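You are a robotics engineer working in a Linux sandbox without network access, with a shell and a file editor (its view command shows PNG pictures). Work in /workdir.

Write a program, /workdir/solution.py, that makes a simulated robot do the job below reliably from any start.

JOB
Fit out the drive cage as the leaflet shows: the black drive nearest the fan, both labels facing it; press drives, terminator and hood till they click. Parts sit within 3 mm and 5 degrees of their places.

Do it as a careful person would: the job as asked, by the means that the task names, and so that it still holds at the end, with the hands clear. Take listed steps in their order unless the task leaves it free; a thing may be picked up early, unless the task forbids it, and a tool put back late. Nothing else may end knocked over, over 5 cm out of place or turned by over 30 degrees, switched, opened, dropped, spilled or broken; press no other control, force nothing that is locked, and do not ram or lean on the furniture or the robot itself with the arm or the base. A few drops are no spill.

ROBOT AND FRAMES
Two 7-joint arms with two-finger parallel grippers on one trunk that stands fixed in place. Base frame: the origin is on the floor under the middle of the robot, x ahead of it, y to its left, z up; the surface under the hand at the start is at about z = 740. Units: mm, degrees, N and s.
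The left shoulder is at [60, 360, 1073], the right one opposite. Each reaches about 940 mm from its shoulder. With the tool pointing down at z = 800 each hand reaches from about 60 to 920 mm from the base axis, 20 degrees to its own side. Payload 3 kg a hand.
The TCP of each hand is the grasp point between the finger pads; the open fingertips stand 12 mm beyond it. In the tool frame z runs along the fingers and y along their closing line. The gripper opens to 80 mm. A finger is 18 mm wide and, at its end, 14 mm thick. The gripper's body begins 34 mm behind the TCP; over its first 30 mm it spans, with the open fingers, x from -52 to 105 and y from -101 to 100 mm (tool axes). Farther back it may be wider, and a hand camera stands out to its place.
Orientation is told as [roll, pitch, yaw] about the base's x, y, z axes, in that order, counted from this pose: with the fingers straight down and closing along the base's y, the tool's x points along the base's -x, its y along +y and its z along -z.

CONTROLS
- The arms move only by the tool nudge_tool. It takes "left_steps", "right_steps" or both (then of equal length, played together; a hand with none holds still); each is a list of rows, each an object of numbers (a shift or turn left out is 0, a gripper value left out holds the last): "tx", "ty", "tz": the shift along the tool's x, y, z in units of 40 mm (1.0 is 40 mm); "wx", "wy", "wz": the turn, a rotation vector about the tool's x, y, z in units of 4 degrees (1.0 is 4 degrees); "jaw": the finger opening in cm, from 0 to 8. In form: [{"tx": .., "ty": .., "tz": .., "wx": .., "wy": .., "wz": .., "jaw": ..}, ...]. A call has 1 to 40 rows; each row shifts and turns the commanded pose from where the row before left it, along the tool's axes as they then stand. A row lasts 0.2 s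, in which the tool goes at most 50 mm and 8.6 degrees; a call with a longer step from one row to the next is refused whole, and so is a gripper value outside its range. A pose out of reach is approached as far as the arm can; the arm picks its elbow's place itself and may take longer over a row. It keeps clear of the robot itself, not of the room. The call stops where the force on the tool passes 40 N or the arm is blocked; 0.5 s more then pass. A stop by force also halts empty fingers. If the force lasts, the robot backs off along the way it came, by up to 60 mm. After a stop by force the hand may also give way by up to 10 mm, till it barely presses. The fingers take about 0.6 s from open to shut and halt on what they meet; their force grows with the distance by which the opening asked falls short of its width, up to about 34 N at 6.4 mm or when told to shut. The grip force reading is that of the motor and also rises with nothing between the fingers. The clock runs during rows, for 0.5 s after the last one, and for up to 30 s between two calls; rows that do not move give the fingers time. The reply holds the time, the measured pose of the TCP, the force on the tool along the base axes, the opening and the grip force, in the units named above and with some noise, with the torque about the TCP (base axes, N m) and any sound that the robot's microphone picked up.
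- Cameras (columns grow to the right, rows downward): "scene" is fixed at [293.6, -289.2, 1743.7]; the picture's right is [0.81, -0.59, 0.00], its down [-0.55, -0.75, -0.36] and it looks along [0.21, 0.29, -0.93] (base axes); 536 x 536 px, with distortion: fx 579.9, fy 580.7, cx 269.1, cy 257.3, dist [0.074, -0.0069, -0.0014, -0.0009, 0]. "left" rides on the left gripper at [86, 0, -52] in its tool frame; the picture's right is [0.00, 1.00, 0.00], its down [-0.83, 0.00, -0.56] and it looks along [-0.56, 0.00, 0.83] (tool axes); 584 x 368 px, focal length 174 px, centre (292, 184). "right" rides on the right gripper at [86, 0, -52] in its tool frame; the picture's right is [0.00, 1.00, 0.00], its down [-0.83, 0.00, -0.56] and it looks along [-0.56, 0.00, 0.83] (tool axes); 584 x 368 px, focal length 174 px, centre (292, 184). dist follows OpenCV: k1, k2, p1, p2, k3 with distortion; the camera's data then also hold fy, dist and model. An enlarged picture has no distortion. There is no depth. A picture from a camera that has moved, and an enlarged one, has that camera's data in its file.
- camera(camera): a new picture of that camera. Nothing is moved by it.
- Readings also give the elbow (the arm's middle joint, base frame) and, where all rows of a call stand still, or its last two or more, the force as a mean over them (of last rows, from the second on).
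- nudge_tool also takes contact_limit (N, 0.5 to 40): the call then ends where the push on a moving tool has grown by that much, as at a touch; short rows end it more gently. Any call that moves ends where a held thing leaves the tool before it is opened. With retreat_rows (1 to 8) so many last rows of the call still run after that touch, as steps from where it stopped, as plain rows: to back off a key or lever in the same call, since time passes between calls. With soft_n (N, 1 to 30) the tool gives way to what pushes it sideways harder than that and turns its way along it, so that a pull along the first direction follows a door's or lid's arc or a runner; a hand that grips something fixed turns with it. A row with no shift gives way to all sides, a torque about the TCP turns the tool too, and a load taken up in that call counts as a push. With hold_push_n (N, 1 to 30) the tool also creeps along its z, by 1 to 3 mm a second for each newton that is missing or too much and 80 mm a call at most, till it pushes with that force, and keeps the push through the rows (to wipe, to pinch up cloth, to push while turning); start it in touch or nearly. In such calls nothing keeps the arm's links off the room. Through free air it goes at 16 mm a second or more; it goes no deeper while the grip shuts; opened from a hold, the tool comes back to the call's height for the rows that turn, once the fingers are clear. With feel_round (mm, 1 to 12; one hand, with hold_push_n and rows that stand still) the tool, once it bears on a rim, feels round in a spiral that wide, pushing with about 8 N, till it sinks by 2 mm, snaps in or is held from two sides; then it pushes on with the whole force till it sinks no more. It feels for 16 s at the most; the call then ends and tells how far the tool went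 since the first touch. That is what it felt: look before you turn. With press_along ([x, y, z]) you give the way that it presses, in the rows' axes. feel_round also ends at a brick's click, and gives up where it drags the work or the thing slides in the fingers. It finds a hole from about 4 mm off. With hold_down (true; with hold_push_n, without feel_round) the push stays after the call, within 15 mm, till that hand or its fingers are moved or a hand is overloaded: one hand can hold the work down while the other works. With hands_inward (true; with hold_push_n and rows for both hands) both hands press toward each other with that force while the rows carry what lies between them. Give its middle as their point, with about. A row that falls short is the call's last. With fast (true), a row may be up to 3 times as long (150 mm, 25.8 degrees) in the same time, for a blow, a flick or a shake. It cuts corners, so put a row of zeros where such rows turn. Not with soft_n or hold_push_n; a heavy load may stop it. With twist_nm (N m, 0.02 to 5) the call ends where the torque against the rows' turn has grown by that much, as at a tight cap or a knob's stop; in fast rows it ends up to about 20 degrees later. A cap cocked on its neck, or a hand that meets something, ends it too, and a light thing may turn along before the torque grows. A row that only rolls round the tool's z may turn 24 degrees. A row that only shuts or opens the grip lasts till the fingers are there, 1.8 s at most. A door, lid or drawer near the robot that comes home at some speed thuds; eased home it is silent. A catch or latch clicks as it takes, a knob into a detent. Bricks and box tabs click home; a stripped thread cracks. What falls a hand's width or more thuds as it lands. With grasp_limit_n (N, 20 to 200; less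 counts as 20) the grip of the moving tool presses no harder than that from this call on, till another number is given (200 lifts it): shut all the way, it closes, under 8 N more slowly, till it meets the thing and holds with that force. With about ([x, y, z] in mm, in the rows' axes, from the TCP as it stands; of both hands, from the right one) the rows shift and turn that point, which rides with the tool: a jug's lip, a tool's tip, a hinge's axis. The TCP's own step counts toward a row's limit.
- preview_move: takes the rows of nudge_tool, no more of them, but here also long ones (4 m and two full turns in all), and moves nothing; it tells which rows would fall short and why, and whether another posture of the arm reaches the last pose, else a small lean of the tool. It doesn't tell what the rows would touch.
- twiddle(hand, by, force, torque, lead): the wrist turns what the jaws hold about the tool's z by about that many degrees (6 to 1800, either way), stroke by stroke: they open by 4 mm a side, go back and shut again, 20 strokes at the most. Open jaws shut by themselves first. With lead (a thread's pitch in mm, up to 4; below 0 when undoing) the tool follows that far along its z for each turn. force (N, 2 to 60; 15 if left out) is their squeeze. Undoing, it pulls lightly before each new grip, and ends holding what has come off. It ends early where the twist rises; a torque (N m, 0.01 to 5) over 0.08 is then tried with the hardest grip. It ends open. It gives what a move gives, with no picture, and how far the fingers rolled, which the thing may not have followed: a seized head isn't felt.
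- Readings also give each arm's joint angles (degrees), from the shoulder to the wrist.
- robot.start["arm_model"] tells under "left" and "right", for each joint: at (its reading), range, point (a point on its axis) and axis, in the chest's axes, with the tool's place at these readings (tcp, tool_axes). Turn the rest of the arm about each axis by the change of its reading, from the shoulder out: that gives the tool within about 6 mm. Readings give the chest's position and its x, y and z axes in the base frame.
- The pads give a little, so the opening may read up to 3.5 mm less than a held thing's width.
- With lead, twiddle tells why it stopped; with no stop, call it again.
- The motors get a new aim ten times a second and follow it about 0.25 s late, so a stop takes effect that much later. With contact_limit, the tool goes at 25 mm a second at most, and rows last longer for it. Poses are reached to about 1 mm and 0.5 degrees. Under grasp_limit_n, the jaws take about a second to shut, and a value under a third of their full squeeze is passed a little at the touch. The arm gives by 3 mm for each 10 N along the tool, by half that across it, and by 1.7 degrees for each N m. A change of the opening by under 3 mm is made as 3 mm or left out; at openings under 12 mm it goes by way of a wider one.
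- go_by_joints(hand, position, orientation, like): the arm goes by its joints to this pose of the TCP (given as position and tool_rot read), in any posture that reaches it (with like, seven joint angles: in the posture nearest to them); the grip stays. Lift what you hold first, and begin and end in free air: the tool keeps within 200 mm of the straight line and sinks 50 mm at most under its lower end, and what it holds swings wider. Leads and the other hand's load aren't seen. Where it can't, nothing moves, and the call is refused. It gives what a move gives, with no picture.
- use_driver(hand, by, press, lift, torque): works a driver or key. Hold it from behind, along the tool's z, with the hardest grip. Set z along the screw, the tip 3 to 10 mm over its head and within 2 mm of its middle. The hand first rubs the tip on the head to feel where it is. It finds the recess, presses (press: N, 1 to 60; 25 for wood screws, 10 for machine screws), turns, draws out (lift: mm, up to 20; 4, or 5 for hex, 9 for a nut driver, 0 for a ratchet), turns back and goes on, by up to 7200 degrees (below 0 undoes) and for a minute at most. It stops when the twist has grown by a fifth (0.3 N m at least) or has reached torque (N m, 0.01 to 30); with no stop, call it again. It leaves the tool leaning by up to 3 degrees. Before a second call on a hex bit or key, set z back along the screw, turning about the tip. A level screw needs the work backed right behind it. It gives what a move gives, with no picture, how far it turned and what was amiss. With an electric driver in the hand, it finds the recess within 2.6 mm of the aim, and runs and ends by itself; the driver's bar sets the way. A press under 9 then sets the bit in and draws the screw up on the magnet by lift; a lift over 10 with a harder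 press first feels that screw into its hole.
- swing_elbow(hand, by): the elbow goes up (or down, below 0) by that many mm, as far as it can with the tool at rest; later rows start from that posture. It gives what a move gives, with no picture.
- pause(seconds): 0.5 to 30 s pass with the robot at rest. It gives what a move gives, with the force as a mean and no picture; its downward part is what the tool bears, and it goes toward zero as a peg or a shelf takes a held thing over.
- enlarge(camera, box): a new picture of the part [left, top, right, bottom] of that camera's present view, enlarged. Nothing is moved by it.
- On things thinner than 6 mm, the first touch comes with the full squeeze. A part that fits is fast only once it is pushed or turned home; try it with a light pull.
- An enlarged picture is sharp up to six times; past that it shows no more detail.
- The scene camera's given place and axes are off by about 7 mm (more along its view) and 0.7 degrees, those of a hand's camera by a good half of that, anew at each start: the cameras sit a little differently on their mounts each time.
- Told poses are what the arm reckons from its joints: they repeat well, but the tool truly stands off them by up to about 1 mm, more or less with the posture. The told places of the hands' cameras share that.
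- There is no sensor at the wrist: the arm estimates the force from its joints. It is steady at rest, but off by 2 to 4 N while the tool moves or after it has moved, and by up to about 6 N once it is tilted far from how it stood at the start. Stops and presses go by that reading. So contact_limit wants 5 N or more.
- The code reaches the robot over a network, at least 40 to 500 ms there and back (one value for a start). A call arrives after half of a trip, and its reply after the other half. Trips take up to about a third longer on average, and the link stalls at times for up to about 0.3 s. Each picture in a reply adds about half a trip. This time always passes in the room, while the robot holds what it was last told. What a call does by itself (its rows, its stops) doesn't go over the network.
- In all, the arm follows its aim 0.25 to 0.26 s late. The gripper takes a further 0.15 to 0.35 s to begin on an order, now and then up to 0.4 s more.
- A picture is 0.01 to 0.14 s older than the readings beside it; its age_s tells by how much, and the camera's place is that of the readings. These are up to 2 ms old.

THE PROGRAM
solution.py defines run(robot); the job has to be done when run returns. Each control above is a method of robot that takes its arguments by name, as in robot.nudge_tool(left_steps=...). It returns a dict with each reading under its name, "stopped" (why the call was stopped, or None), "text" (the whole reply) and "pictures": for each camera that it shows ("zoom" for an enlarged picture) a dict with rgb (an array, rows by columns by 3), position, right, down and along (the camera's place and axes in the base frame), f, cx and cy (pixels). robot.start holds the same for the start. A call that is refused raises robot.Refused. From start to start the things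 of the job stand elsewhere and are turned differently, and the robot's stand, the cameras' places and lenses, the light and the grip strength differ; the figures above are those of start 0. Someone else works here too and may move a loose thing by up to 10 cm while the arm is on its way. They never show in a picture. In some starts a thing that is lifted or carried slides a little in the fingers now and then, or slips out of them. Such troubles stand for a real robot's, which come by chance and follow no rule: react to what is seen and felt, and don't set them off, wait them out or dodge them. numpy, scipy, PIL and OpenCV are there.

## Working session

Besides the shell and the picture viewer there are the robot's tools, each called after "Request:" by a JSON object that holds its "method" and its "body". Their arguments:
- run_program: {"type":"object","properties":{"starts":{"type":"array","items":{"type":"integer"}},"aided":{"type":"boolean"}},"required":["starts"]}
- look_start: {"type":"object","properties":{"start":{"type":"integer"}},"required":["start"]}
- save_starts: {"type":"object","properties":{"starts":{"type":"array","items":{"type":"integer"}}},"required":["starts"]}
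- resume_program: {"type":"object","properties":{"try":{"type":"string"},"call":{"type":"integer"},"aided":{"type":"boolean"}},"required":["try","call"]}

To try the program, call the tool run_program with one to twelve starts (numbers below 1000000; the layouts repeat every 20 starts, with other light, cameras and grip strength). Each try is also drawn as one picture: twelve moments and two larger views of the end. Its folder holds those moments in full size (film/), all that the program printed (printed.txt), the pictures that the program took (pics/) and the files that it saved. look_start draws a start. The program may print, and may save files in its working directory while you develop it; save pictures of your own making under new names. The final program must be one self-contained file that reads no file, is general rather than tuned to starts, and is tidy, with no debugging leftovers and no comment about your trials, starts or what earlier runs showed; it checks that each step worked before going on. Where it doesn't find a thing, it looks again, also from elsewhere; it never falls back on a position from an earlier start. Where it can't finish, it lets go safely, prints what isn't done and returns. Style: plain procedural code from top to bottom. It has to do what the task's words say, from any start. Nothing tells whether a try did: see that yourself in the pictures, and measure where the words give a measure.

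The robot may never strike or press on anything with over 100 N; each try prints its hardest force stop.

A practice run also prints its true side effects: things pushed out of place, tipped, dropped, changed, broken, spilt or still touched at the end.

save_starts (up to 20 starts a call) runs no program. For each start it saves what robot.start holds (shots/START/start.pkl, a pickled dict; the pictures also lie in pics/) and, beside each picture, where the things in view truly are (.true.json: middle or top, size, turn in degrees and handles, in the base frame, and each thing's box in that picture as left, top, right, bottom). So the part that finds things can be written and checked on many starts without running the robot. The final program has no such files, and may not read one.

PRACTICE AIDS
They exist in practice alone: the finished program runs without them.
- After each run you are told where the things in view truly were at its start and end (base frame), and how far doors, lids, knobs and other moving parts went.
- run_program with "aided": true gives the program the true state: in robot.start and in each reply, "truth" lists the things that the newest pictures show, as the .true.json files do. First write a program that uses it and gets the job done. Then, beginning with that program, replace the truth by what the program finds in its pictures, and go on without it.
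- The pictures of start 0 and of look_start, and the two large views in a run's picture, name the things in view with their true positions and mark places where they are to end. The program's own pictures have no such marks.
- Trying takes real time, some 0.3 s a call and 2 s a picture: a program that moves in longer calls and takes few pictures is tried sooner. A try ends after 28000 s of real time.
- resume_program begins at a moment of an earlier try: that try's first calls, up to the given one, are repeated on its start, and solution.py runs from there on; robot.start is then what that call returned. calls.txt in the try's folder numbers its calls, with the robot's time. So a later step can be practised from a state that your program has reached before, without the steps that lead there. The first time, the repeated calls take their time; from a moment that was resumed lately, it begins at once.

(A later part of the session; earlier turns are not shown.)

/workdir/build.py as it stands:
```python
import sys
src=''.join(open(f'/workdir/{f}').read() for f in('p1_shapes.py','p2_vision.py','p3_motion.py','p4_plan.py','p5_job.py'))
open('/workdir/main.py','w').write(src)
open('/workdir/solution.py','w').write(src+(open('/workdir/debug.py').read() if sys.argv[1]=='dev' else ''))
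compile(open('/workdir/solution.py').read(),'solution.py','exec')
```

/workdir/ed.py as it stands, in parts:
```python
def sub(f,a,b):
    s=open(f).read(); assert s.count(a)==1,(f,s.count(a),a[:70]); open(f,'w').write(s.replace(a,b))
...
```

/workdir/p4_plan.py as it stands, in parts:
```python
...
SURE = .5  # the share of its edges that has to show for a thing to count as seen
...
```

```bash
cd /workdir && cat p3_motion.py p4_plan.py
```

```text
# --------------------------------------------------------------------------------------------- motion

NOW = {}  # the robot and its latest readings
ARMS = {"left": dict(side=1), "right": dict(side=-1)}
OTHER = {"left": "right", "right": "left"}
WORLD = {}  # the pose of each thing that is not in a hand
BASE = {}  # for each part, the holder or cage that it stands on
CLICKED = set()


class Trouble(Exception):
    """A step did not go as planned."""


def call(control, **arguments):
    try:
        reply = getattr(NOW["robot"], control)(**arguments)
    except NOW["robot"].Refused as refusal:
        raise Trouble(f"{control} was refused: {refusal}") from refusal
    NOW.update(reply)
    NOW["clicks"] += any(sound in str(reply.get("heard")) for sound in ("snap", "click"))
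    return reply


def tool(hand):
    return frame(NOW[hand + "_position"], NOW[hand + "_tool_rot"]) @ DOWN


def camera_pose(shot):
    pose = frame(shot["position"])
    pose[:3, :3] = Rotation.from_matrix(np.transpose([shot["right"], shot["down"], shot["along"]])).as_matrix()
    return pose


def wake(robot):
    NOW.update(robot.start, robot=robot, clicks=0)
    WORLD.clear()
    BASE.clear()
    CLICKED.clear()
    for hand, arm in ARMS.items():
        shot = robot.start["pictures"][hand]
        shoulder = NOW["chest position"] + np.dot(robot.start["arm_model"][hand]["point"][0], NOW["chest axes"])
        arm.update(aim=tool(hand), shoulder=shoulder, camera=inv(tool(hand)) @ camera_pose(shot), mount=np.eye(4),
                   lens={key: shot[key] for key in ("f", "cx", "cy")}, size=np.array(shot["rgb"].shape[1::-1]),
                   held=None, lost=None)
    NOW["wall"] = ARMS["right"]["shoulder"][1] - 190  # the y beyond which the room is not taken to be free


def posture(hand, pose):
    """The arm at this tool pose, elbow up: elbow, wrist, the span from shoulder to wrist and the last joint's angle."""
    shoulder, axis = ARMS[hand]["shoulder"], pose[:3, 2]
    forearm = unit(pose[:3, 3] - shoulder)
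    for _ in range(4):
        out = unit(forearm - axis * (forearm @ axis))
        wrist = pose[:3, 3] - 207 * axis - 88 * out
        span, way = np.linalg.norm(wrist - shoulder), unit(wrist - shoulder)
        near, up = (span ** 2 + 326.6 ** 2 - 392.8 ** 2) / (2 * span), unit((0, 0, 1) - way * way[2])
        elbow = shoulder + near * way + np.sqrt(max(326.6 ** 2 - near ** 2, 0)) * up
        forearm = unit(wrist - elbow - 82 * up)
    turn = -ARMS[hand]["side"] * np.degrees(np.arctan2(out @ pose[:3, 1], -out @ pose[:3, 0]))
    return elbow, wrist, span, wrap(turn + 45) - 45


def within_reach(hand, pose, span=706):
    """The pose, drawn level towards the shoulder as far as the arm needs."""
    for _ in range(3):
        inward = unit((ARMS[hand]["shoulder"] - pose[:3, 3]) * (1, 1, 0))
        pose = frame(inward * max(posture(hand, pose)[2] - span, 0)) @ pose
    return pose


def stance(hand, pose):
    """Position, roll, pitch and yaw, with the yaw counted within the wrist's range."""
    roll, pitch, yaw = Rotation.from_matrix((pose @ DOWN)[:3, :3]).as_euler("xyz", degrees=True)
    x, y, _ = pose[:3, 3] - ARMS[hand]["shoulder"]
    middle = np.degrees(np.arctan2(y, x)) - 45 * ARMS[hand]["side"]
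    return np.r_[pose[:3, 3], roll, pitch, middle + wrap(yaw - middle)]


def line(hand, start, goal, step=40, eased=True):
    """Poses one row apart from `start` to `goal`."""
    a, b = stance(hand, start), stance(hand, goal)
    rows = max(np.linalg.norm((b - a)[:3]) / step, np.abs(b - a)[3:].sum() / 7.5)
    count = int(rows) + (3 if eased and rows > .3 else 1)
    pace = np.minimum(np.minimum(np.arange(count) + 1, count - np.arange(count)), 3 if eased else 1) / 3
    return [frame(s[:3], s[3:]) @ DOWN for s in a + np.outer(np.cumsum(pace) / pace.sum(), b - a)]


def follow(hand, poses, jaw=None, **options):
    """Take the tool through poses that are one row apart; tells why it stopped, if it did."""
    arm = ARMS[hand]
    for first in range(0, len(poses), 40):
        batch = poses[first:first + 40]
        steps = [untwist(inv(a) @ b) / (40, 40, 40, 4, 4, 4) for a, b in zip([arm["aim"]] + batch, batch)]
        rows = [dict(zip(("tx", "ty", "tz", "wx", "wy", "wz"), step.tolist())) for step in steps]
        if jaw is not None:
            rows[0]["jaw"] = min(jaw / 10, 8)
        stopped = call("nudge_tool", **{hand + "_steps": rows}, **options)["stopped"]
        arm["aim"] = tool(hand) if stopped else batch[-1]
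        if arm["held"] and NOW[hand + "_width"] < arm["width"] - 2:
            name = arm["held"]
            WORLD[name] = WORLD[BASE[name]] @ arm["origin"]
            arm.update(held=None, lost=(name, tool(hand) @ arm["grip"]))
            raise Trouble(f"the {name} slipped out of the fingers")
        if stopped:
            return stopped
    return None


def glide(hand, poses, jaw=None):
    """A move through free air, which has to arrive."""
    stopped = follow(hand, poses, jaw)
    miss = untwist(inv(poses[-1]) @ tool(hand))
    if np.linalg.norm(miss[:3]) > 2.5 or np.linalg.norm(miss[3:]) > 1.5:
        ARMS[hand]["aim"] = tool(hand)
    if stopped or np.linalg.norm(miss[:3]) > 8 or np.linalg.norm(miss[3:]) > 4:
        raise Trouble(f"the {hand} arm did not arrive ({stopped or 'out of reach'})")


def move(hand, goal, step=40, jaw=None):
    glide(hand, line(hand, ARMS[hand]["aim"], goal, step), jaw)


def creep(hand, by, limit):
    """A move straight up or down, slowest near both ends, that ends at a push of `limit`; tells whether it did."""
    start, way = ARMS[hand]["aim"], [0]
    while way[-1] < abs(by):
        way.append(min(way[-1] + (4.9 if 26 < way[-1] < abs(by) - 18 else 2.2), abs(by)))
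    stopped = follow(hand, [raised(start, np.sign(by) * gone) for gone in way[1:]], contact_limit=limit)
    if "row's line" in str(stopped):
        ARMS[hand]["aim"] = raised(start, tool(hand)[2, 3] - start[2, 3])
    return bool(stopped)


def descend(hand, goal):
    """Level to above the goal, then down to it; nothing may be in the way."""
    drop = max(ARMS[hand]["aim"][2, 3] - goal[2, 3], 0)
    move(hand, raised(goal, drop), 15)
    if drop > 0 and creep(hand, -drop, 8):
        move(hand, raised(ARMS[hand]["aim"], 8))
        raise Trouble(f"the {hand} hand met something on its way down")


def settle(hand, goal, tip):
    """Bring the point `tip` of the tool frame onto its place at `goal`, by the running mean of the arm's misses."""
    for count in (1, 2, 3):
        miss = carry(goal, tip) - carry(tool(hand), tip)
        if np.linalg.norm(miss[:2]) < .4 and abs(miss[2]) < 1:
            return
        move(hand, frame(miss / max(count - .5, 1)) @ ARMS[hand]["aim"])


def bear(hand, force):
    """Shift the aim by as much as the arm gives, so that the force on the tool comes close to this one."""
    axes, aim = tool(hand)[:3, :3], ARMS[hand]["aim"]
    shift = axes @ ((NOW[hand + "_force"] - force) @ axes * (.13, .13, .29))
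    follow(hand, [frame(shift * part) @ aim for part in (.5, 1, 1, 1, 1)])


def jaws(hand, opening):
    follow(hand, [ARMS[hand]["aim"]], opening)
    follow(hand, [ARMS[hand]["aim"]] * 2)
    return NOW[hand + "_width"]


def aloft(pose, load=None):
    """The pose, raised so that the hand and its load (name and grip) pass over all things."""
    points = gripper(80)["points"] if load is None else np.r_[gripper(80)["points"], outline(*load)]
    top = max([outline(name, place)[:, 2].max() for name, place in WORLD.items()] + [TABLE + 165])
    return raised(pose, max(top + 22 - carry(pose, points)[:, 2].min(), 0))


def load_of(hand):
    return (ARMS[hand]["held"], ARMS[hand]["grip"]) if ARMS[hand]["held"] else None


def straighten(hand):
    """Turns of the hand draw the elbow aside; bring it back to the top, with the tool where it is."""
    joints, (x, y, _) = np.array(NOW[hand + "_joint angles"]), tool(hand)[:3, 3] - ARMS[hand]["shoulder"]
    if abs(joints[2]) > 15:
        joints[[0, 2]] = np.degrees(np.arctan2(y, x)), 0
        call("go_by_joints", hand=hand, position=NOW[hand + "_position"], orientation=NOW[hand + "_tool_rot"],
             like=joints.tolist())
        ARMS[hand]["aim"] = tool(hand)


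def travel(hand, goal, jaw=None):
    """Up and across to above the goal, with the other arm out of the way. Empty fingers take the opening."""
    start, load = ARMS[hand]["aim"], load_of(hand)
    if not np.allclose(goal, parking(hand)):
        park(OTHER[hand])
    up = within_reach(hand, aloft(start, load))
    path = [] if np.allclose(start, up, atol=.5) else line(hand, start, up)
    if not load:
        if path:
            glide(hand, path)
        straighten(hand)
        path = []
    for pose in line(hand, up, aloft(goal, load), 36):
        path += line(hand, ([ARMS[hand]["aim"]] + path)[-1], within_reach(hand, aloft(pose, load)), 48, False)
    glide(hand, path, None if load else jaw)
    if not load:
        straighten(hand)


def parking(hand):
    """The left hand waits out to its side, the right one short of the wall."""
    shoulder = ARMS[hand]["shoulder"]
    aside = 280 if hand == "left" else NOW["wall"] + 190 - shoulder[1]
    return frame(shoulder + (0, 0, 77), (0, 0, np.degrees(np.arcsin(aside / 480)))) @ frame((480, 0, 0)) @ DOWN


def park(hand):
    if np.linalg.norm((ARMS[hand]["aim"] - parking(hand))[:3, 3]) > 20:
        travel(hand, parking(hand))


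def clearance(hand, pose, opening, things):
    """The least gap between the hand or forearm at this pose and the table, the wall or the things."""
    body = gripper(opening)
    elbow, wrist = posture(hand, pose)[:2]
    forearm = wrist + np.outer(np.linspace(0, 1, 9), elbow - wrist)
    points = carry(pose, body["points"][::3])
    gap = (np.minimum(points.min(0), forearm.min(0) - 65)[1:] - (NOW["wall"], TABLE)).min()
    for name, place in things.items():
        shape = shape_of(name)
        gap = min(gap, distance(shape, carry(inv(place), points)).min(),
                  distance(shape, carry(inv(place), forearm)).min() - 65,
                  distance(body, carry(inv(pose) @ place, shape["points"][::2])).min())
    return gap


# -------------------------------------------------------------------------------------------- looking

SURE = .5  # the share of its edges that has to show for a thing to count as seen


def look(hand, points=None):
    """A picture from the hand's camera, enlarged to these points."""
    arm = ARMS[hand]
    zoom, middle = 1, arm["size"] / 2
    if points is not None:
        lens = dict(pose=tool(hand) @ arm["camera"] @ arm["mount"], f=arm["lens"]["f"],
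                    centre=np.array([arm["lens"]["cx"], arm["lens"]["cy"]]))
        pixels = np.clip(project(lens, points), 0, arm["size"])
        zoom = np.clip((arm["size"] / (np.ptp(pixels, axis=0) + 16)).min(), 1, 5)
        middle = (pixels.min(0) + pixels.max(0)) / 2
    if zoom < 1.1:
        shot = call("camera", camera=hand)["pictures"][hand]
    else:
        half = arm["size"] / zoom / 2
        middle = np.clip(middle, half, arm["size"] - half)
        shot = call("enlarge", camera=hand, box=np.r_[middle - half, middle + half].tolist())["pictures"]["zoom"]
    fingers = solid(finger_blocks(max(NOW[hand + "_width"], 0), 2))
    return prepare(shot, camera_pose(shot) @ arm["mount"], [(fingers, tool(hand))])


def scene_without(*names):
    """The shapes and poses of all other things, those in the hands too."""
    held = {arm["held"]: tool(hand) @ arm["grip"] for hand, arm in ARMS.items() if arm["held"]}
    return [(shape_of(name), pose) for name, pose in {**WORLD, **held}.items() if name not in names]


def riders(base):
    return [name for name in WORLD if BASE.get(name) == base]


def shift_base(base, pose):
    """Note a new pose of the cage or a holder; the parts on it go along."""
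    for name in riders(base):
        WORLD[name] = standing(pose) @ inv(standing(WORLD[base])) @ WORLD[name]
    WORLD[base] = pose


def viewpoint(hand, target, span, yaw=0, pitch=0):
    """A tool pose above all things with the target `span` from the camera, clear of the fingers in the picture."""
    x, y, _ = target - ARMS[hand]["shoulder"]
    pose = frame(angles=(0, pitch, np.degrees(np.arctan2(y, x)) + yaw)) @ DOWN
    pose = frame(target - carry(pose, ARMS[hand]["camera"][:3, 3] + span * np.array([-.35, 0, .94]))) @ pose
    pose[1, 3] = max(pose[1, 3], NOW["wall"] + 150)
    return within_reach(hand, aloft(pose, load_of(hand)), 690)


def best_match(shape, guesses, picture, scene, spread):
    fits = [fit(shape, guess, [picture], scene, spread) for guess in guesses]
    return max(fits, key=lambda result: result[1], default=(None, 0))


def refine(name, guess, picture, spreads, axes=None):
    """Fit a thing within ever wider doubts; a wider one counts only if it explains the picture clearly better."""
    fits = [fit(shape_of(name), guess, [picture], scene_without(name), spread, axes) for spread in spreads]
    return fits[np.argmax([share - .05 * rank for rank, (_, share) in enumerate(fits)])]


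def has_room(name, pose):
    """Whether a part could lie at about this pose without cutting through the table or another thing."""
    shape = shape_of(name)
    near = [(other, place) for other, place in scene_without(name)
            if distance(other, carry(inv(place) @ pose, shape["points"][::5])).min() < 15]
    for shift in ((0, 0, 3), (2, 0, 3), (-2, 0, 3), (0, 2, 3), (0, -2, 3)):
        moved = frame(shift) @ pose
        cuts = sum((distance(other, carry(inv(place) @ moved, shape["points"])) < -.3).sum()
                   + (distance(shape, carry(inv(moved) @ place, other["points"])) < -.3).sum() for other, place in near)
        twin = any(other is shape and np.linalg.norm((place - pose)[:2, 3]) < 14 for other, place in near)
        if cuts < 4 and not twin:
            return carry(moved, shape["points"])[:, 2].min() > TABLE - 3
    return False


def in_view(name, pose, picture):
    """Whether other things hide less than half of a part."""
    shown, whole = (edges_in(picture, shape_of(name), pose, scene)[4].sum() for scene in (scene_without(name), []))
    return shown > whole / 2


def discover(hand, base, around, load):
    """Find the cage or a holder, with this load of parts, round a spot, from one standpoint after another."""
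    shape = joined([(SHAPES[base], np.eye(4))] + [(shape_of(name), place) for name, place in load.items()])
    for shift, yaw in (((0, 0), 0), ((-40, 120), -25), ((-40, -120), 25), ((80, 0), 0)):
        spot = np.r_[np.add(around[:2], shift), TABLE]
        travel(hand, viewpoint(hand, spot, 480, yaw), 80)
        scene, picture = scene_without(*WORLD), look(hand)
        pose, share = best_match(shape, search(shape, TABLE, picture, spot, 280, 6), picture, scene, (5, 5, 5, .6, .6, 2))
        if share > SURE - .1:
            pose, share = fit(shape, pose, [look(hand, carry(pose, shape["points"]))], scene, (3, 3, 3, .6, .6, 1))
            if share > SURE:
                return standing(pose)
    raise Trouble(f"the {base} was not found")


def base_stands(hand, base, picture):
    """Whether the cage or holder is where it was; if not, it is searched for."""
    pose, share = fit(SHAPES[base], standing(WORLD[base]), [picture], scene_without(base), (2.5, 2.5, .4, .15, .15, 1))
    if share < SURE - .05:
        load = {name: inv(WORLD[base]) @ WORLD[name] for name in riders(base)}
        pose = discover(hand, base, WORLD[base][:3, 3], load)
    shift_base(base, pose)
    return share >= SURE - .05


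def part_stands(hand, name):
    """Whether a part is about where it was; if not, it is searched for."""
    before = WORLD[name]
    picture = look(hand, outline(name, before))
    seen, share = refine(name, before, picture, [(2, 2, .05, .05, .05, 2), (4, 4, 2, 3, 3, 3)])
    if share < SURE:
        seek(hand, name)
        return False
    WORLD[name] = seen
    return gap_between(name, before, seen) < 8


def gap_between(name, first, second):
    return np.linalg.norm(outline(name, first) - outline(name, second), axis=1).max()


def calibrate(hand):
    """Find how the camera sits on the hand: seen from several sides, the cage has to stay in one place."""
    cage, views = WORLD["cage"], []
    for yaw, pitch in ((0, 15), (-55, 0), (-35, -30), (0, 0), (35, -30), (55, 0)):
        travel(hand, viewpoint(hand, carry(cage, (10, -20, 90)), 270, yaw, pitch))
        picture = look(hand, carry(cage, SHAPES["cage"]["points"]))
        seen, share = fit(SHAPES["cage"], cage, [picture], scene_without("cage"), (6, 6, 6, 1.5, 1.5, 1.5))
        if share > SURE:
            views.append((picture, seen))
    if len(views) < 4:
        raise Trouble("the cage did not show from enough sides")
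    marks = SHAPES["cage"]["points"][::150]

    def misses(x):
        place = cage @ twist(x[6:])
        pixels = [project(picture, carry(seen, marks))
                  - project(dict(picture, pose=picture["pose"] @ twist(x[:6])), carry(place, marks))
                  for picture, seen in views]
        return np.r_[np.ravel(pixels) / 1.5, x[:6] / (4, 4, 6, .6, .6, .6), x[8:11] / (.1, .03, .03)]

    result = least_squares(misses, np.zeros(12), loss="soft_l1")
    NOW["residual"] = np.sqrt((result.fun[:-9].reshape(len(views), -1) ** 2).mean(1))
    if NOW["residual"].max() > 1.3:
        raise Trouble("the views of the cage do not agree")
    ARMS[hand]["mount"] = ARMS[hand]["mount"] @ twist(result.x[:6])
    WORLD["cage"] = standing(cage @ twist(result.x[6:]))


def take_stock(hand, holder, around):
    """Find a holder and its parts."""
    stock = STOCK[holder]
    WORLD[holder] = discover(hand, holder, around, {name: place for name, place in stock.items() if name != "hood"})
    for name, place in stock.items():
        WORLD[name], BASE[name] = WORLD[holder] @ place, holder
    travel(hand, viewpoint(hand, carry(WORLD[holder], (0, 0, 70)), 340))
    picture = look(hand, np.concatenate([outline(name, WORLD[name]) for name in (holder, *stock)]))
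    for name in stock:
        seen, share = fit(shape_of(name), WORLD[name], [picture], scene_without(name), (2, 2, .05, .05, .05, 2))
        if share < SURE - .08:
            seek(hand, name)
        else:
            WORLD[name] = seen


def seek(hand, name, hints=()):
    """Search for a part round its last place, or round the first of the hinted poses, from one side after another."""
    shape, hints = shape_of(name), [*hints, WORLD[name]]
    spot = np.r_[hints[0][:2, 3], TABLE]
    for yaw, span in ((0, 400), (-45, 420), (45, 420), (0, 520)):
        travel(hand, viewpoint(hand, spot, span, yaw), 80)
        picture = look(hand, spot + np.array(list(itertools.product((-170, 170), (-170, 170), (0, 60)))))
        guesses = search(shape, TABLE + 8 - shape["low"][2], picture, spot, 180, 120)
        guesses = (guess for guess in guesses if has_room(name, guess) and in_view(name, guess, picture))
        guesses = hints + list(itertools.islice(guesses, 10))
        pose, share = best_match(shape, guesses, picture, scene_without(name), (4, 4, 4, 3, 3, 3))
        if share > SURE - .05:
            pose, share = fit(shape, pose, [look(hand, outline(name, pose))], scene_without(name), (3, 3, 3, 3, 3, 3))
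            if share > SURE + .05 and (has_room(name, pose) or any(gap_between(name, pose, hint) < 6 for hint in hints)):
                WORLD[name] = pose
                return
    raise Trouble(f"the {name} was not found")


# ------------------------------------------------------------------------------------------- planning

# For each kind of part: the middle of its top, how far below that the fingertips may reach, and the ways to take
# it, each as the yaw of the hand, the width between the pads and a penalty.
HANDLES = {
    "rail": ((-2, 0, 146), 17, ((90, 4, 0), (0, 26.8, 2))),
    "silver drive": ((0, 0, 147), 18, ((0, 26, 0),)),
    "black drive": ((0, 0, 147), 18, ((0, 26, 0),)),
    "fan": ((0, 0, 102), 19, ((90, 29.4, 0),)),
    "filter": ((0, 0, 102), 19, ((90, 29.6, 0),)),
    "terminator": ((0, 0, 30), 22, ((0, 47.4, 0), (90, 16, 0))),
    "hood": ((0, 0, 54), 17, ((0, 11.7, 0), (90, 56.7, 1))),
}
PLAY = 12  # how much wider than a part the fingers stand beside it


def strain(hand, pose):
    """How awkward a pose is for the arm; infinite where the arm cannot take it."""
    span, turn = posture(hand, pose)[2:]
    spare = 164 - abs(turn + 45)
    apart = ARMS[hand]["side"] * (pose - parking(OTHER[hand]))[1, 3]
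    if span > 706 or span < 300 or spare < 14 or apart < 260:
        return np.inf
    return (max(span - 660, 0) / 30) ** 2 + (max(45 - spare, 0) / 20) ** 2


def plan(name, start, goal):
    """The easiest way to bring a part from one pose to another, or None; the grip is its pose in the tool frame."""
    top, depth, ways = HANDLES[kind(name)]
    others = {other: pose for other, pose in WORLD.items() if other != name}
    options = []
    for (yaw, width, penalty), flip, pitch in itertools.product(ways, (0, 180), range(-40, 16, 5)):
        lean = np.radians(abs(pitch))
        at = np.add(top, (0, 0, 12 * np.cos(lean) + 9 * np.sin(lean) - depth))
        grip = inv(frame(at, (0, pitch, yaw + flip)) @ DOWN)
        poses = [start @ inv(grip), goal @ inv(grip)]
        ends = [(pose, aloft(pose, (name, grip))) for pose in poses]
        for hand in ARMS:
            cost = penalty + abs(pitch) / 15 + (pitch / (12 if pitch > 0 else 25)) ** 2
            cost += sum(max(strain(hand, low), strain(hand, high)) for low, high in ends)
            options.append((dict(cost=cost, hand=hand, grip=grip, width=width), poses))
    for way, poses in sorted(options, key=lambda option: option[0]["cost"]):
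        if way["cost"] < np.inf and all(clearance(way["hand"], pose, round(way["width"] + PLAY), others) > 1.2
                                        for pose in poses):
            return way
    return None


def cost_of(name, start, goal):
    return (plan(name, start, goal) or dict(cost=100))["cost"]
```

```bash
cd /workdir && cat p5_job.py debug.py; cat lost.py ov.py ed.py lg.py tp4.py; ls DROPS COLLECT RESUME
```

```text
# ------------------------------------------------------------------------------------------------ job

RAIL_SEATS = [frame((x, y, 20), (0, 0, 180 * (x > 0))) for x in (-51.1, 51.1) for y in (-25, 25)]
SEATS = {"silver drive": frame((0, 25, 20)), "black drive": frame((0, -25, 20)), "fan": frame((0, -67.45, 44.7)),
         "filter": frame((0, -86.8, 44.7)), "terminator": frame((108.2, -87, 23.4)), "hood": frame((0, 0, 136.8))}
RISE = {"rail": 125, "silver drive": 146, "black drive": 146, "fan": 101, "filter": 101, "terminator": 7, "hood": 31}
CLICKS = ("silver drive", "black drive", "terminator", "hood")
RELAYS = {"fan": [frame((55, y, 9.6)) for y in (-13, -75)],
          "terminator": [frame((x, -50.3, 33.4), (0, 0, yaw)) for x in (52, 66) for yaw in (90, -90)]}


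def approach(name, base, seat):
    """Bring open fingers to just above a part, in a way that suits its next seat."""
    for _ in range(6):
        way = plan(name, WORLD[name], WORLD[base] @ seat)
        if way is None:
            raise Trouble(f"no arm can bring the {name} to its place")
        hand, home = way["hand"], BASE[name]
        travel(hand, raised(WORLD[name] @ inv(way["grip"]), 45), way["width"] + PLAY)
        if not base_stands(hand, home, look(hand, outline(home, WORLD[home]))):
            continue
        if tool(hand)[2, 3] > (WORLD[name] @ inv(way["grip"]))[2, 3] + 65:
            if not part_stands(hand, name):
                continue
            descend(hand, raised(WORLD[name] @ inv(way["grip"]), 45))
        if part_stands(hand, name):
            return way
    raise Trouble(f"the {name} does not stay in one place")


def pick(name, base, seat):
    """Take a part and lift it a little; gives the hand."""
    way = approach(name, base, seat)
    hand, grasp = way["hand"], WORLD[name] @ inv(way["grip"])
    move(hand, raised(grasp, 26))
    settle(hand, raised(grasp, 26), (0, 0, 0))
    if creep(hand, -26, 8):
        raise Trouble(f"the fingers met something beside the {name}")
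    offset = untwist(inv(tool(hand)) @ grasp) * (1, 0, 1, 0, 1, 0)
    width = jaws(hand, 0)
    if not max(way["width"] - 4, 2) < width < way["width"] + 2:
        jaws(hand, way["width"] + PLAY)
        raise Trouble(f"the fingers missed the {name}")
    grip = twist(offset) @ way["grip"]
    ARMS[hand].update(held=name, grip=grip, taken=grip, width=width, goal=WORLD[base] @ seat,
                      origin=inv(WORLD[BASE[name]]) @ WORLD.pop(name))
    if creep(hand, 45, 15):
        creep(hand, grasp[2, 3] - tool(hand)[2, 3], 15)
        release(hand, BASE[name])
        raise Trouble(f"the {name} does not come free")
    return hand


def measure(hand, base, seat):
    """Find the held part and the thing that is to take it in one picture; tells whether that thing has stayed."""
    arm = ARMS[hand]
    name, part = arm["held"], tool(hand) @ arm["taken"]
    mouth = outline(name, WORLD[base] @ seat)
    picture = look(hand, np.r_[outline(name, part), mouth + (25, 25, 0), mouth - (25, 25, 0)])
    axes = frame(tool(hand)[:3, 3], (0, 0, heading(tool(hand))))
    spreads = [(.8, 1.2, .5, .3, .5, .5), (.8, 1.2, 8, .3, .5, .5), (3, 1.2, 6, .3, 4, .5)]
    seen, share = refine(name, part, picture, spreads, axes)
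    if share < SURE - .05:
        raise Trouble(f"the {name} does not show in the hand")
    arm["grip"] = inv(tool(hand)) @ seen
    if gap_between(name, seen, part) > 4:
        arm["taken"] = arm["grip"]
    return base_stands(hand, base, picture)


def align(hand, base, seat):
    """Bring the held part to just above the mouth of its seat."""
    arm = ARMS[hand]
    name, over = arm["held"], raised(seat, RISE[kind(arm["held"])] + 6)
    for _ in range(6):
        if not measure(hand, base, seat):
            travel(hand, WORLD[base] @ over @ inv(arm["grip"]))
            continue
        goal = WORLD[base] @ over @ inv(arm["grip"])
        if posture(hand, goal)[2] > 712:
            raise Trouble(f"the {name}'s place is out of reach")
        miss = np.linalg.norm(((goal - tool(hand)) @ arm["grip"])[:3, 3])
        if tool(hand)[2, 3] > goal[2, 3] + 4:
            descend(hand, goal)
        elif np.abs(untwist(inv(goal) @ tool(hand))[3:]).max() > .6 or miss > 4:
            move(hand, goal)
        settle(hand, goal, arm["grip"][:3, 3])
        if miss < 3:
            return
    raise Trouble(f"the {name} could not be lined up")


def height_left(hand, base, seat):
    return (tool(hand) @ ARMS[hand]["grip"] - WORLD[base] @ seat)[2, 3]


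def sink(hand, base, seat):
    """Lower the held part as far as it goes; once it is in the mouth, a light catch gets another push."""
    for limit in (7, 8, 11):
        touched = creep(hand, -height_left(hand, base, seat) - 9, limit)
        if not touched or not 7 < height_left(hand, base, seat) < RISE[kind(ARMS[hand]["held"])] - 22:
            break
    return height_left(hand, base, seat) if touched else np.inf


def press(hand, clicks, rest):
    """Press the held part straight down, harder and harder, and ease off again; tells whether it has clicked."""
    for force in (13, 18, 22, 26, 29, 32, 34, 34, 34):
        if NOW["clicks"] == clicks:
            bear(hand, rest + (0, 0, force))
    if NOW["clicks"] > clicks:
        CLICKED.add(ARMS[hand]["held"])
    for force in (18, 4, 2):
        bear(hand, rest + (0, 0, force))
    return NOW["clicks"] > clicks


def insert(hand, base, seat):
    """Put the held part into its seat, trying again a little aside where it catches."""
    arm, clicks = ARMS[hand], NOW["clicks"]
    name = arm["held"]
    latches = name in CLICKS and base == "cage"
    travel(hand, WORLD[base] @ seat @ inv(arm["grip"]))
    for offset in ((0, 0), (0, 0), (1, 0), (-1, 0), (0, 1), (0, -1)):
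        align(hand, base, seat @ frame((*offset, 0)))
        top, rest = arm["aim"], np.array(NOW[hand + "_force"])
        height = sink(hand, base, seat)
        if height < 9 and press(hand, clicks, rest) if latches else height < 3.5:
            return
        if creep(hand, top[2, 3] - arm["aim"][2, 3], 14) and latches and height_left(hand, base, seat) < 2:
            CLICKED.add(name)
            return
    raise Trouble(f"the {name} does not go home")


def release(hand, base):
    arm = ARMS[hand]
    name, arm["held"] = arm["held"], None
    WORLD[name], BASE[name] = tool(hand) @ arm["grip"], base
    jaws(hand, arm["width"] + PLAY)
    move(hand, raised(arm["aim"], 45), 10)


def seated(hand, name, seat):
    """Whether a part that has been let go is seen in its seat, from here or from a second standpoint."""
    for yaw in (None, -30, 30):
        top = outline(name, WORLD["cage"] @ seat)[1::2]
        if yaw is not None:
            travel(hand, viewpoint(hand, top.mean(0), 200, yaw))
        picture = look(hand, np.r_[top + (30, 30, 10), top - (30, 30, 40)])
        if base_stands(hand, "cage", picture):
            place = WORLD["cage"] @ seat
            seen, share = refine(name, place, picture, [(.5, .5, .7, .2, .2, .7), (1.5, 1.5, 5, 1, 1, 2)])
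            if share > SURE - .05 and gap_between(name, seen, place) < 3:
                WORLD[name] = standing(WORLD["cage"]) @ seat
                return True
    return False


def put_back(hand):
    """Return the held part to where it was taken from, or at least set it down there."""
    arm = ARMS[hand]
    base = "cage" if arm["held"] in CLICKED else BASE[arm["held"]]
    if arm["held"] not in CLICKED:
        try:
            insert(hand, base, arm["origin"])
        except Trouble:
            if not arm["held"]:
                return
            travel(hand, WORLD[base] @ arm["origin"] @ inv(arm["grip"]))
            creep(hand, -height_left(hand, base, arm["origin"]) - 25, 7)
    release(hand, base)


def recover():
    """Empty the hands, and find a part that has slipped out."""
    for hand, arm in ARMS.items():
        if arm["held"]:
            put_back(hand)
        if arm["lost"]:
            (name, pose), arm["lost"] = arm["lost"], None
            seek(hand, name, [standing(pose, TABLE - shape_of(name)["low"][2]), arm["goal"]])
            BASE[name] = min(("cage", *STOCK), key=lambda base: distance(SHAPES[base], carry(inv(WORLD[base]) @ WORLD[name], [(0, 0, 0)])))


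def install(name, seat):
    if name in CLICKED:
        return
    if name == "hood":
        seat = min((seat, seat @ frame(angles=(0, 0, 180))), key=lambda s: cost_of(name, WORLD[name], WORLD["cage"] @ s))
    if name in RELAYS and plan(name, WORLD[name], WORLD["cage"] @ seat) is None:
        spot = min(RELAYS[name], key=lambda spot: cost_of(name, WORLD[name], WORLD["rail holder"] @ spot)
                   + cost_of(name, WORLD["rail holder"] @ spot, WORLD["cage"] @ seat))
        hand = pick(name, "rail holder", spot)
        insert(hand, "rail holder", spot)
        release(hand, "rail holder")
    hand = pick(name, "cage", seat)
    insert(hand, "cage", seat)
    release(hand, "cage")
    if not seated(hand, name, seat):
        if name not in CLICKS:
            raise Trouble(f"the {name} does not sit in its place")
        print(f"the {name} has clicked, but it does not show clearly in its place")


def survey(hand, holder):
    """Find the cage, calibrate the hand's camera on it, and find the holder on that side."""
    WORLD["cage"] = discover(hand, "cage", (650, 0), {})
    calibrate(hand)
    take_stock(hand, holder, WORLD["cage"][:2, 3] + (-20, 280 * ARMS[hand]["side"]))
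    if hand == "right":
        NOW["wall"] = WORLD[holder][1, 3] - 340


def persist(step, *arguments):
    """Do a step; after a trouble, start it afresh with empty hands."""
    for _ in range(3):
        try:
            return step(*arguments)
        except Trouble as trouble:
            print(f"{trouble}; trying again")
        recover()
    return step(*arguments)


def run(robot):
    wake(robot)
    rails = [f"rail {i}" for i in (1, 2, 3, 4)]
    to_do = rails + list(SEATS)
    try:
        for hand, arm in ARMS.items():
            move(hand, raised(arm["aim"], max(parking(hand)[2, 3] - arm["aim"][2, 3], 0)))
        persist(survey, "right", "drive holder")
        persist(survey, "left", "rail holder")
        costs = np.array([[cost_of(name, WORLD[name], WORLD["cage"] @ seat) for seat in RAIL_SEATS] for name in rails])
        seats = {rails[i]: RAIL_SEATS[j] for i, j in zip(*linear_sum_assignment((costs + 1) ** 2))} | SEATS
        while to_do:
            persist(install, to_do[0], seats[to_do[0]])
            to_do.pop(0)
    except Trouble as trouble:
        print(f"Giving up: {trouble}.")
    try:
        for hand in ARMS:
            if ARMS[hand]["held"]:
                put_back(hand)
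        for hand in ARMS:
            park(hand)
    except Trouble as trouble:
        print(f"The hands could not be cleared: {trouble}.")
    print(f"Not done: {', '.join(to_do)}." if to_do else "The cage is fitted out.")


# ================================================================== DEBUG HOOKS (dev builds only)
import os, pickle, sys, time, traceback, copy
DBG = dict(n=0, calls=0, log=open("log.txt", "w"), fits=[], t0=time.time(), pics={}, mute=0)
np.set_printoptions(precision=2, suppress=True, linewidth=200)
def L(*a):
    print(f"[{DBG['calls']:3d} {NOW.get('time', 0):5.0f}]", *a, file=DBG["log"], flush=True)
_call, _fit, _look, _run = call, fit, look, run
def call(control, **k):
    try: r = _call(control, **k)
    except Trouble as e:
        DBG["calls"] += 1; L("REFUSED", e); raise
    DBG["calls"] += 1
    if control == "nudge_tool":
        h = "left" if "left_steps" in k else "right"
        extra = {x: r[x] for x in r if not x.startswith(("left", "right", "chest", "head", "stop")) and x not in ("time", "text", "pictures", "truth")}
        st = r["stopped"] or ""
        st = "TOUCH" if "as much as was asked" in st else "!!" + st[:260] if st else ""
        if st or extra or "hold_push_n" in k:
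            L("  nudge", h, len(k[h + "_steps"]), k.get("contact_limit", "push%s" % k["hold_push_n"] if "hold_push_n" in k else ""), "F", r[h + "_force"], "w", r[h + "_width"], "z", r[h + "_position"][2], st, extra or "")
    return r
def look(hand, points=None):
    p = _look(hand, points); DBG["n"] += 1; p["n"] = DBG["n"]
    DBG["pics"][p["n"]] = {k: v for k, v in p.items() if k not in ("slopes", "screen")} | dict(tool=tool(hand), width=NOW[hand + "_width"], hand=hand, truth=NOW.get("truth"), mount=ARMS[hand]["mount"])
    return p
def _name(shape):
    return next((k for k, s in SHAPES.items() if s is shape), "set")
def fit(shape, guess, pictures, scene, spread, axes=None):
    pose, share = _fit(shape, guess, pictures, scene, spread, axes)
    ax = axes if axes is not None else guess @ frame((shape["low"] + shape["high"]) / 2)
    who = sys._getframe(1).f_code.co_name
    if who == 'refine': who = sys._getframe(2).f_code.co_name
    if not DBG["mute"]:
        L(f"  fit#{len(DBG['fits'])} {who} {_name(shape)} pic{pictures[0].get('n')} f={pictures[0]['f']:.0f} share={share:.2f} d=", untwist(inv(ax) @ pose @ inv(guess) @ ax))
        DBG["fits"].append(dict(name=_name(shape), guess=guess, pose=pose, share=share, pics=[p.get("n") for p in pictures], scene=[(_name(s), p) for s, p in scene], spread=spread, axes=axes, who=who))
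    return pose, share
def _trace(fname, show=lambda *a, **k: "", after=None, mute=0):
    f = globals()[fname]
    def g(*a, **k):
        if show is not None: L(fname, show(*a, **k))
        DBG["mute"] += mute
        try: r = f(*a, **k)
        except Trouble as e:
            L("TROUBLE in", fname, e); raise
        finally: DBG["mute"] -= mute
        if after: L(" ", fname, "->", after(r, *a, **k))
        return r
    globals()[fname] = g
def _st(p): return np.r_[p[:3, 3], Rotation.from_matrix(p[:3, :3]).as_euler("xyz", degrees=True)]
exec(open("/workdir/hooks.py").read())
def run(robot):
    try:
        if os.path.exists("/workdir/RESUME"):
            globals()["robot"] = robot; exec(open("/workdir/RESUME").read(), globals())
        else:
            _run(robot)
    except Exception:
        L(traceback.format_exc()); print(traceback.format_exc()[-400:])
    finally:
        for p in DBG["pics"].values(): p["rgb"] = cv2.imencode(".png", p["rgb"])[1]
        pickle.dump(dict(pics=DBG["pics"], fits=DBG["fits"]), open("dbg.pkl", "wb"))
        L("end real", round(time.time() - DBG["t0"]), "clicks", NOW.get("clicks"))
        print("real s", round(time.time() - DBG["t0"]), "pics", DBG["n"], "clicks", NOW.get("clicks"))
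from ov import *
TN={'rail':'guide rail','fan':'fan cassette','filter':'dust filter','terminator':'terminator','hood':'cage hood','black drive':'black disk drive','silver drive':'silver disk drive'}
def cases():
    out=[]
    for d in sorted(glob.glob('/workdir/runs/019*')):
        run=d.split('/')[-1];D=load(run);dropped=[]
        for F in D['fits']:
            if F['who']!='lost': continue
            k=kind(F['name']);T={tuple(t['centre']):t for n in F['pics'][::-1] for t in D['pics'][n]['truth'] if t['name']==TN[k]}
            known=[carry(p,(0,0,73)) for n,p in F['world'].items() if kind(n)==k and n!=F['name']]+[c for kk,c in dropped if kk==k]
            ts=[t for c,t in T.items() if all(np.linalg.norm(np.subtract(c,q))>12 for q in known)] if k=='rail' else list(T.values())
            t=ts[0] if ts else None
            if t: dropped.append((k,np.array(t['centre'])))
            out.append(dict(F,run=run,t=t,P={n:D['pics'][n] for n in F['pics']}))
    return out
if __name__=='__main__':
    C=cases();pickle.dump(C,open('lost.pkl','wb'));print(len(C))
    for out,kinds in (('v/a.png',['rail','terminator']),('v/b.png',['fan','filter','hood']),('v/c.png',['black drive','silver drive'])):
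        ims=[]
        for k in kinds:
            for i,c in enumerate(C):
                if kind(c['name'])!=k: continue
                t=c['t'];P=pic(dict(pics=c['P']),c['pics'][0]);ctr=np.array(t['centre'] if t else c['pose'][:3,3])
                px=project(P,ctr[None])[0];r=P['f']*105/np.linalg.norm(ctr-P['pose'][:3,3])
                M=np.array([[-100/r,0,100+px[0]*100/r],[0,-100/r,100+px[1]*100/r]])
                im=cv2.warpAffine(gam(P['rgb'][:,:,::-1].copy()),M,(200,200),flags=cv2.INTER_CUBIC)
                cv2.putText(im,f"{i} {k[:4]} "+(f"t{t['tilt']} {t['foot_top_z'][0]-740:.0f}-{t['foot_top_z'][1]-740:.0f}" if t else '?'),(3,14),0,.45,(0,255,255),1);ims.append(im)
        mont(ims,8,out)
"""ov.py run fit-indices cols [scale]: overlay of logged fits"""
import pickle,sys,glob
from main import *
from mont import mont,gam
def load(run):
    d=glob.glob(f'/workdir/runs/{run}*')[0]
    return pickle.load(open(d+'/dbg.pkl','rb'))
def pic(D,n):
    p=D['pics'][n];shot=dict(rgb=cv2.imdecode(p['rgb'],1),f=p['f'],cx=p['centre'][0]+.5,cy=p['centre'][1]+.5)
    return dict(prepare(shot,p['pose'],[(solid(finger_blocks(max(p['width'],0),2)),p['tool'])]),n=n)
def scene(F): return [(SHAPES[n],p) for n,p in F['scene']]
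def draw(pic,items,sc=1.5,text=''):
    im=cv2.resize(gam(pic['rgb'][:,:,::-1].copy()),None,fx=sc,fy=sc,interpolation=cv2.INTER_CUBIC)
    for shape,pose,scn in items:
        pts,px,n,step,w=edges_in(pic,shape,pose,scn)
        if not len(px): continue
        pl,st=matches(pic,px,n,step,5);ok=(st*np.exp(-.5*(pl/1.2)**2)).max(1)
        for p,o,ww in zip(px,ok,w):
            q=((p+.5)*sc-.5)
            cv2.circle(im,(int(q[0]*16),int(q[1]*16)),int(5+12*ww),(0,255,0) if o>.4 else (255,0,255),-1,cv2.LINE_AA,4)
    im=cv2.rotate(im,cv2.ROTATE_180);cv2.putText(im,text,(5,18),0,0.55,(0,255,255),1);return im
if __name__=='__main__':
    D=load(sys.argv[1]);ims=[];sc=float(sys.argv[4]) if len(sys.argv)>4 else 1.5
    for g in eval(sys.argv[2]):
        if isinstance(g,str): ims.append(draw(pic(D,int(g)),[],sc,'pic'+g));continue
        Fs=[D['fits'][i] for i in np.atleast_1d(g)]
        for n in Fs[0]['pics']:
            ims.append(draw(pic(D,n),[(SHAPES[F['name']],F['pose'],scene(F)) for F in Fs if F['name']!='set'],sc,f"{g} pic{n} "+' '.join(f"{F['name']} {F['share']:.2f}" for F in Fs)))
    mont(ims,int(sys.argv[3]))
def sub(f,a,b):
    s=open(f).read(); assert s.count(a)==1,(f,s.count(a),a[:70]); open(f,'w').write(s.replace(a,b))
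def setdef(f,name,text):
    import re
    s=open(f).read(); m=re.search(r'^def '+name+r'\(.*?(?=\n\n\n|\n\n[^\s]|\Z)',s,re.S|re.M); assert m,name
    open(f,'w').write(s[:m.start()]+text.strip('\n')+s[m.end():]+('\n' if m.end()==len(s) else ''))
"""lg.py run: compact digest of logs"""
import sys,glob,re
for d in sorted(glob.glob(f'/workdir/runs/{sys.argv[1]}*')):
    L=open(d+'/log.txt').read().splitlines();print('##',d.split('/')[-1],L[-1][:60])
    out=[];cur=''
    for l in L:
        m=re.match(r'\[\s*(\d+)\s+(\d+)\]\s+(.*)',l)
        if not m:
            if 'Error' in l: out.append(l)
            continue
        n,t,x=m.groups()
        if '=====' in x: out.append(cur);cur=f"[{n}] {x.split('= ')[-1]}:"
        elif x.startswith('fit#'):
            k=re.match(r'fit#(\d+) (\S+) (.*) pic\d+ f=\d+ share=(\S+)',x)
            if float(k[4])<float(sys.argv[2] if len(sys.argv)>2 else .53): cur+=f" #{k[1]}:{k[2][:4]}:{k[3]}={k[4]}"
        elif x.startswith('pick ->'): cur+=' '+x[10].upper()
        elif x.startswith('sink'): cur+=' sink'+x[7:]
        elif x.startswith('bear'): cur+='p'
        elif x.startswith('press'): cur+=' z'+re.findall(r'-?\d+\.\d*',x)[2]
        elif x.startswith('seated'): cur+=' ok' if 'True' in x else ' NOTSEEN'
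        elif x.startswith(('seek','discover','put_back')) and '->' not in x: cur+=f' <{x}@{n}>'
        elif x.startswith('calibrate ->'): cur+=' cal'+x[x.rindex('array(')+6:-2].replace(' ','')
        elif x.startswith(('TROUBLE in install','TROUBLE in survey','REFUSED')): cur+=f' !{n}[{x[18:110]}]'
        elif '!!' in x: cur+=f" !!{n}[{x[x.index('!!')+2:][:110]}]"
        if "'heard'" in x: cur+=' *'+x[x.index("'heard'")+10:].split("'")[0]
    print('\n'.join(out+[cur]))
from main import *
from truth import truth
import pickle
class R: pass
def setup(s):
    r=R();r.start=pickle.load(open(f'/workdir/shots/{s}/start.pkl','rb'));wake(r)
    T={}
    for t in truth(s): T[t['name']]=t
    P=lambda t,z:frame((*t['centre'][:2],z),(0,0,t['yaw']))
    WORLD['cage']=P(T['drive cage'],TABLE)@frame((-25,32,0))
    WORLD['drive holder']=P(T['drive holder'],TABLE)
    WORLD['rail holder']=P(T['rail holder'],TABLE) if 'rail holder' in T else {3:frame((670,290,740),(0,0,-90)),8:frame((601,198,740),(0,0,-99)),12:frame((677,189,740),(0,0,-92))}[s]
    for h,st in STOCK.items():
        for n,p in st.items(): WORLD[n]=WORLD[h]@p;BASE[n]=h
    WORLD['hood']=P(T['cage hood'],749.5)
    if 'fan cassette' in T: WORLD['fan']=P(T['fan cassette'],749.6)
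    NOW['wall']=WORLD['drive holder'][1,3]-340
def seats_for():
    rails=[f'rail {i}' for i in(1,2,3,4)]
    costs=np.array([[cost_of(n,WORLD[n],WORLD['cage']@s) for s in RAIL_SEATS] for n in rails])
    return {rails[i]:RAIL_SEATS[j] for i,j in zip(*linear_sum_assignment((costs+1)**2))}|SEATS
if __name__=='__main__':
  for s in range(20):
    setup(s);out=f'{s:2d} '
    for n,seat in seats_for().items():
        g=WORLD['cage']@seat
        if n=='hood': g=min((g,g@frame(angles=(0,0,180))),key=lambda g:cost_of(n,WORLD[n],g))
        w=plan(n,WORLD[n],g)
        if w is None and n in RELAYS:
            c=min(cost_of(n,WORLD[n],WORLD['rail holder']@p)+cost_of(n,WORLD['rail holder']@p,g) for p in RELAYS[n]);out+=f'relay{c:4.1f} '
        else: out+=f"{w['hand'][0]}{w['cost']:4.1f} " if w else 'NONE '
        WORLD[n]=g
    print(out)ls: cannot access 'DROPS': No such file or directory
ls: cannot access 'COLLECT': No such file or directory
ls: cannot access 'RESUME': No such file or directory
```

```bash
cd /workdir && python3 - <<'E'
from ed import *
sub('p4_plan.py',"    if share < SURE - .05:\n        load = {name","    if 0 < share < SURE - .05:\n        load = {name")
E
python3 build.py dev && nproc && free -g | head -2
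```

```text
2
               total        used        free      shared  buff/cache   available
Mem:               3           0           3           0           0           3
```

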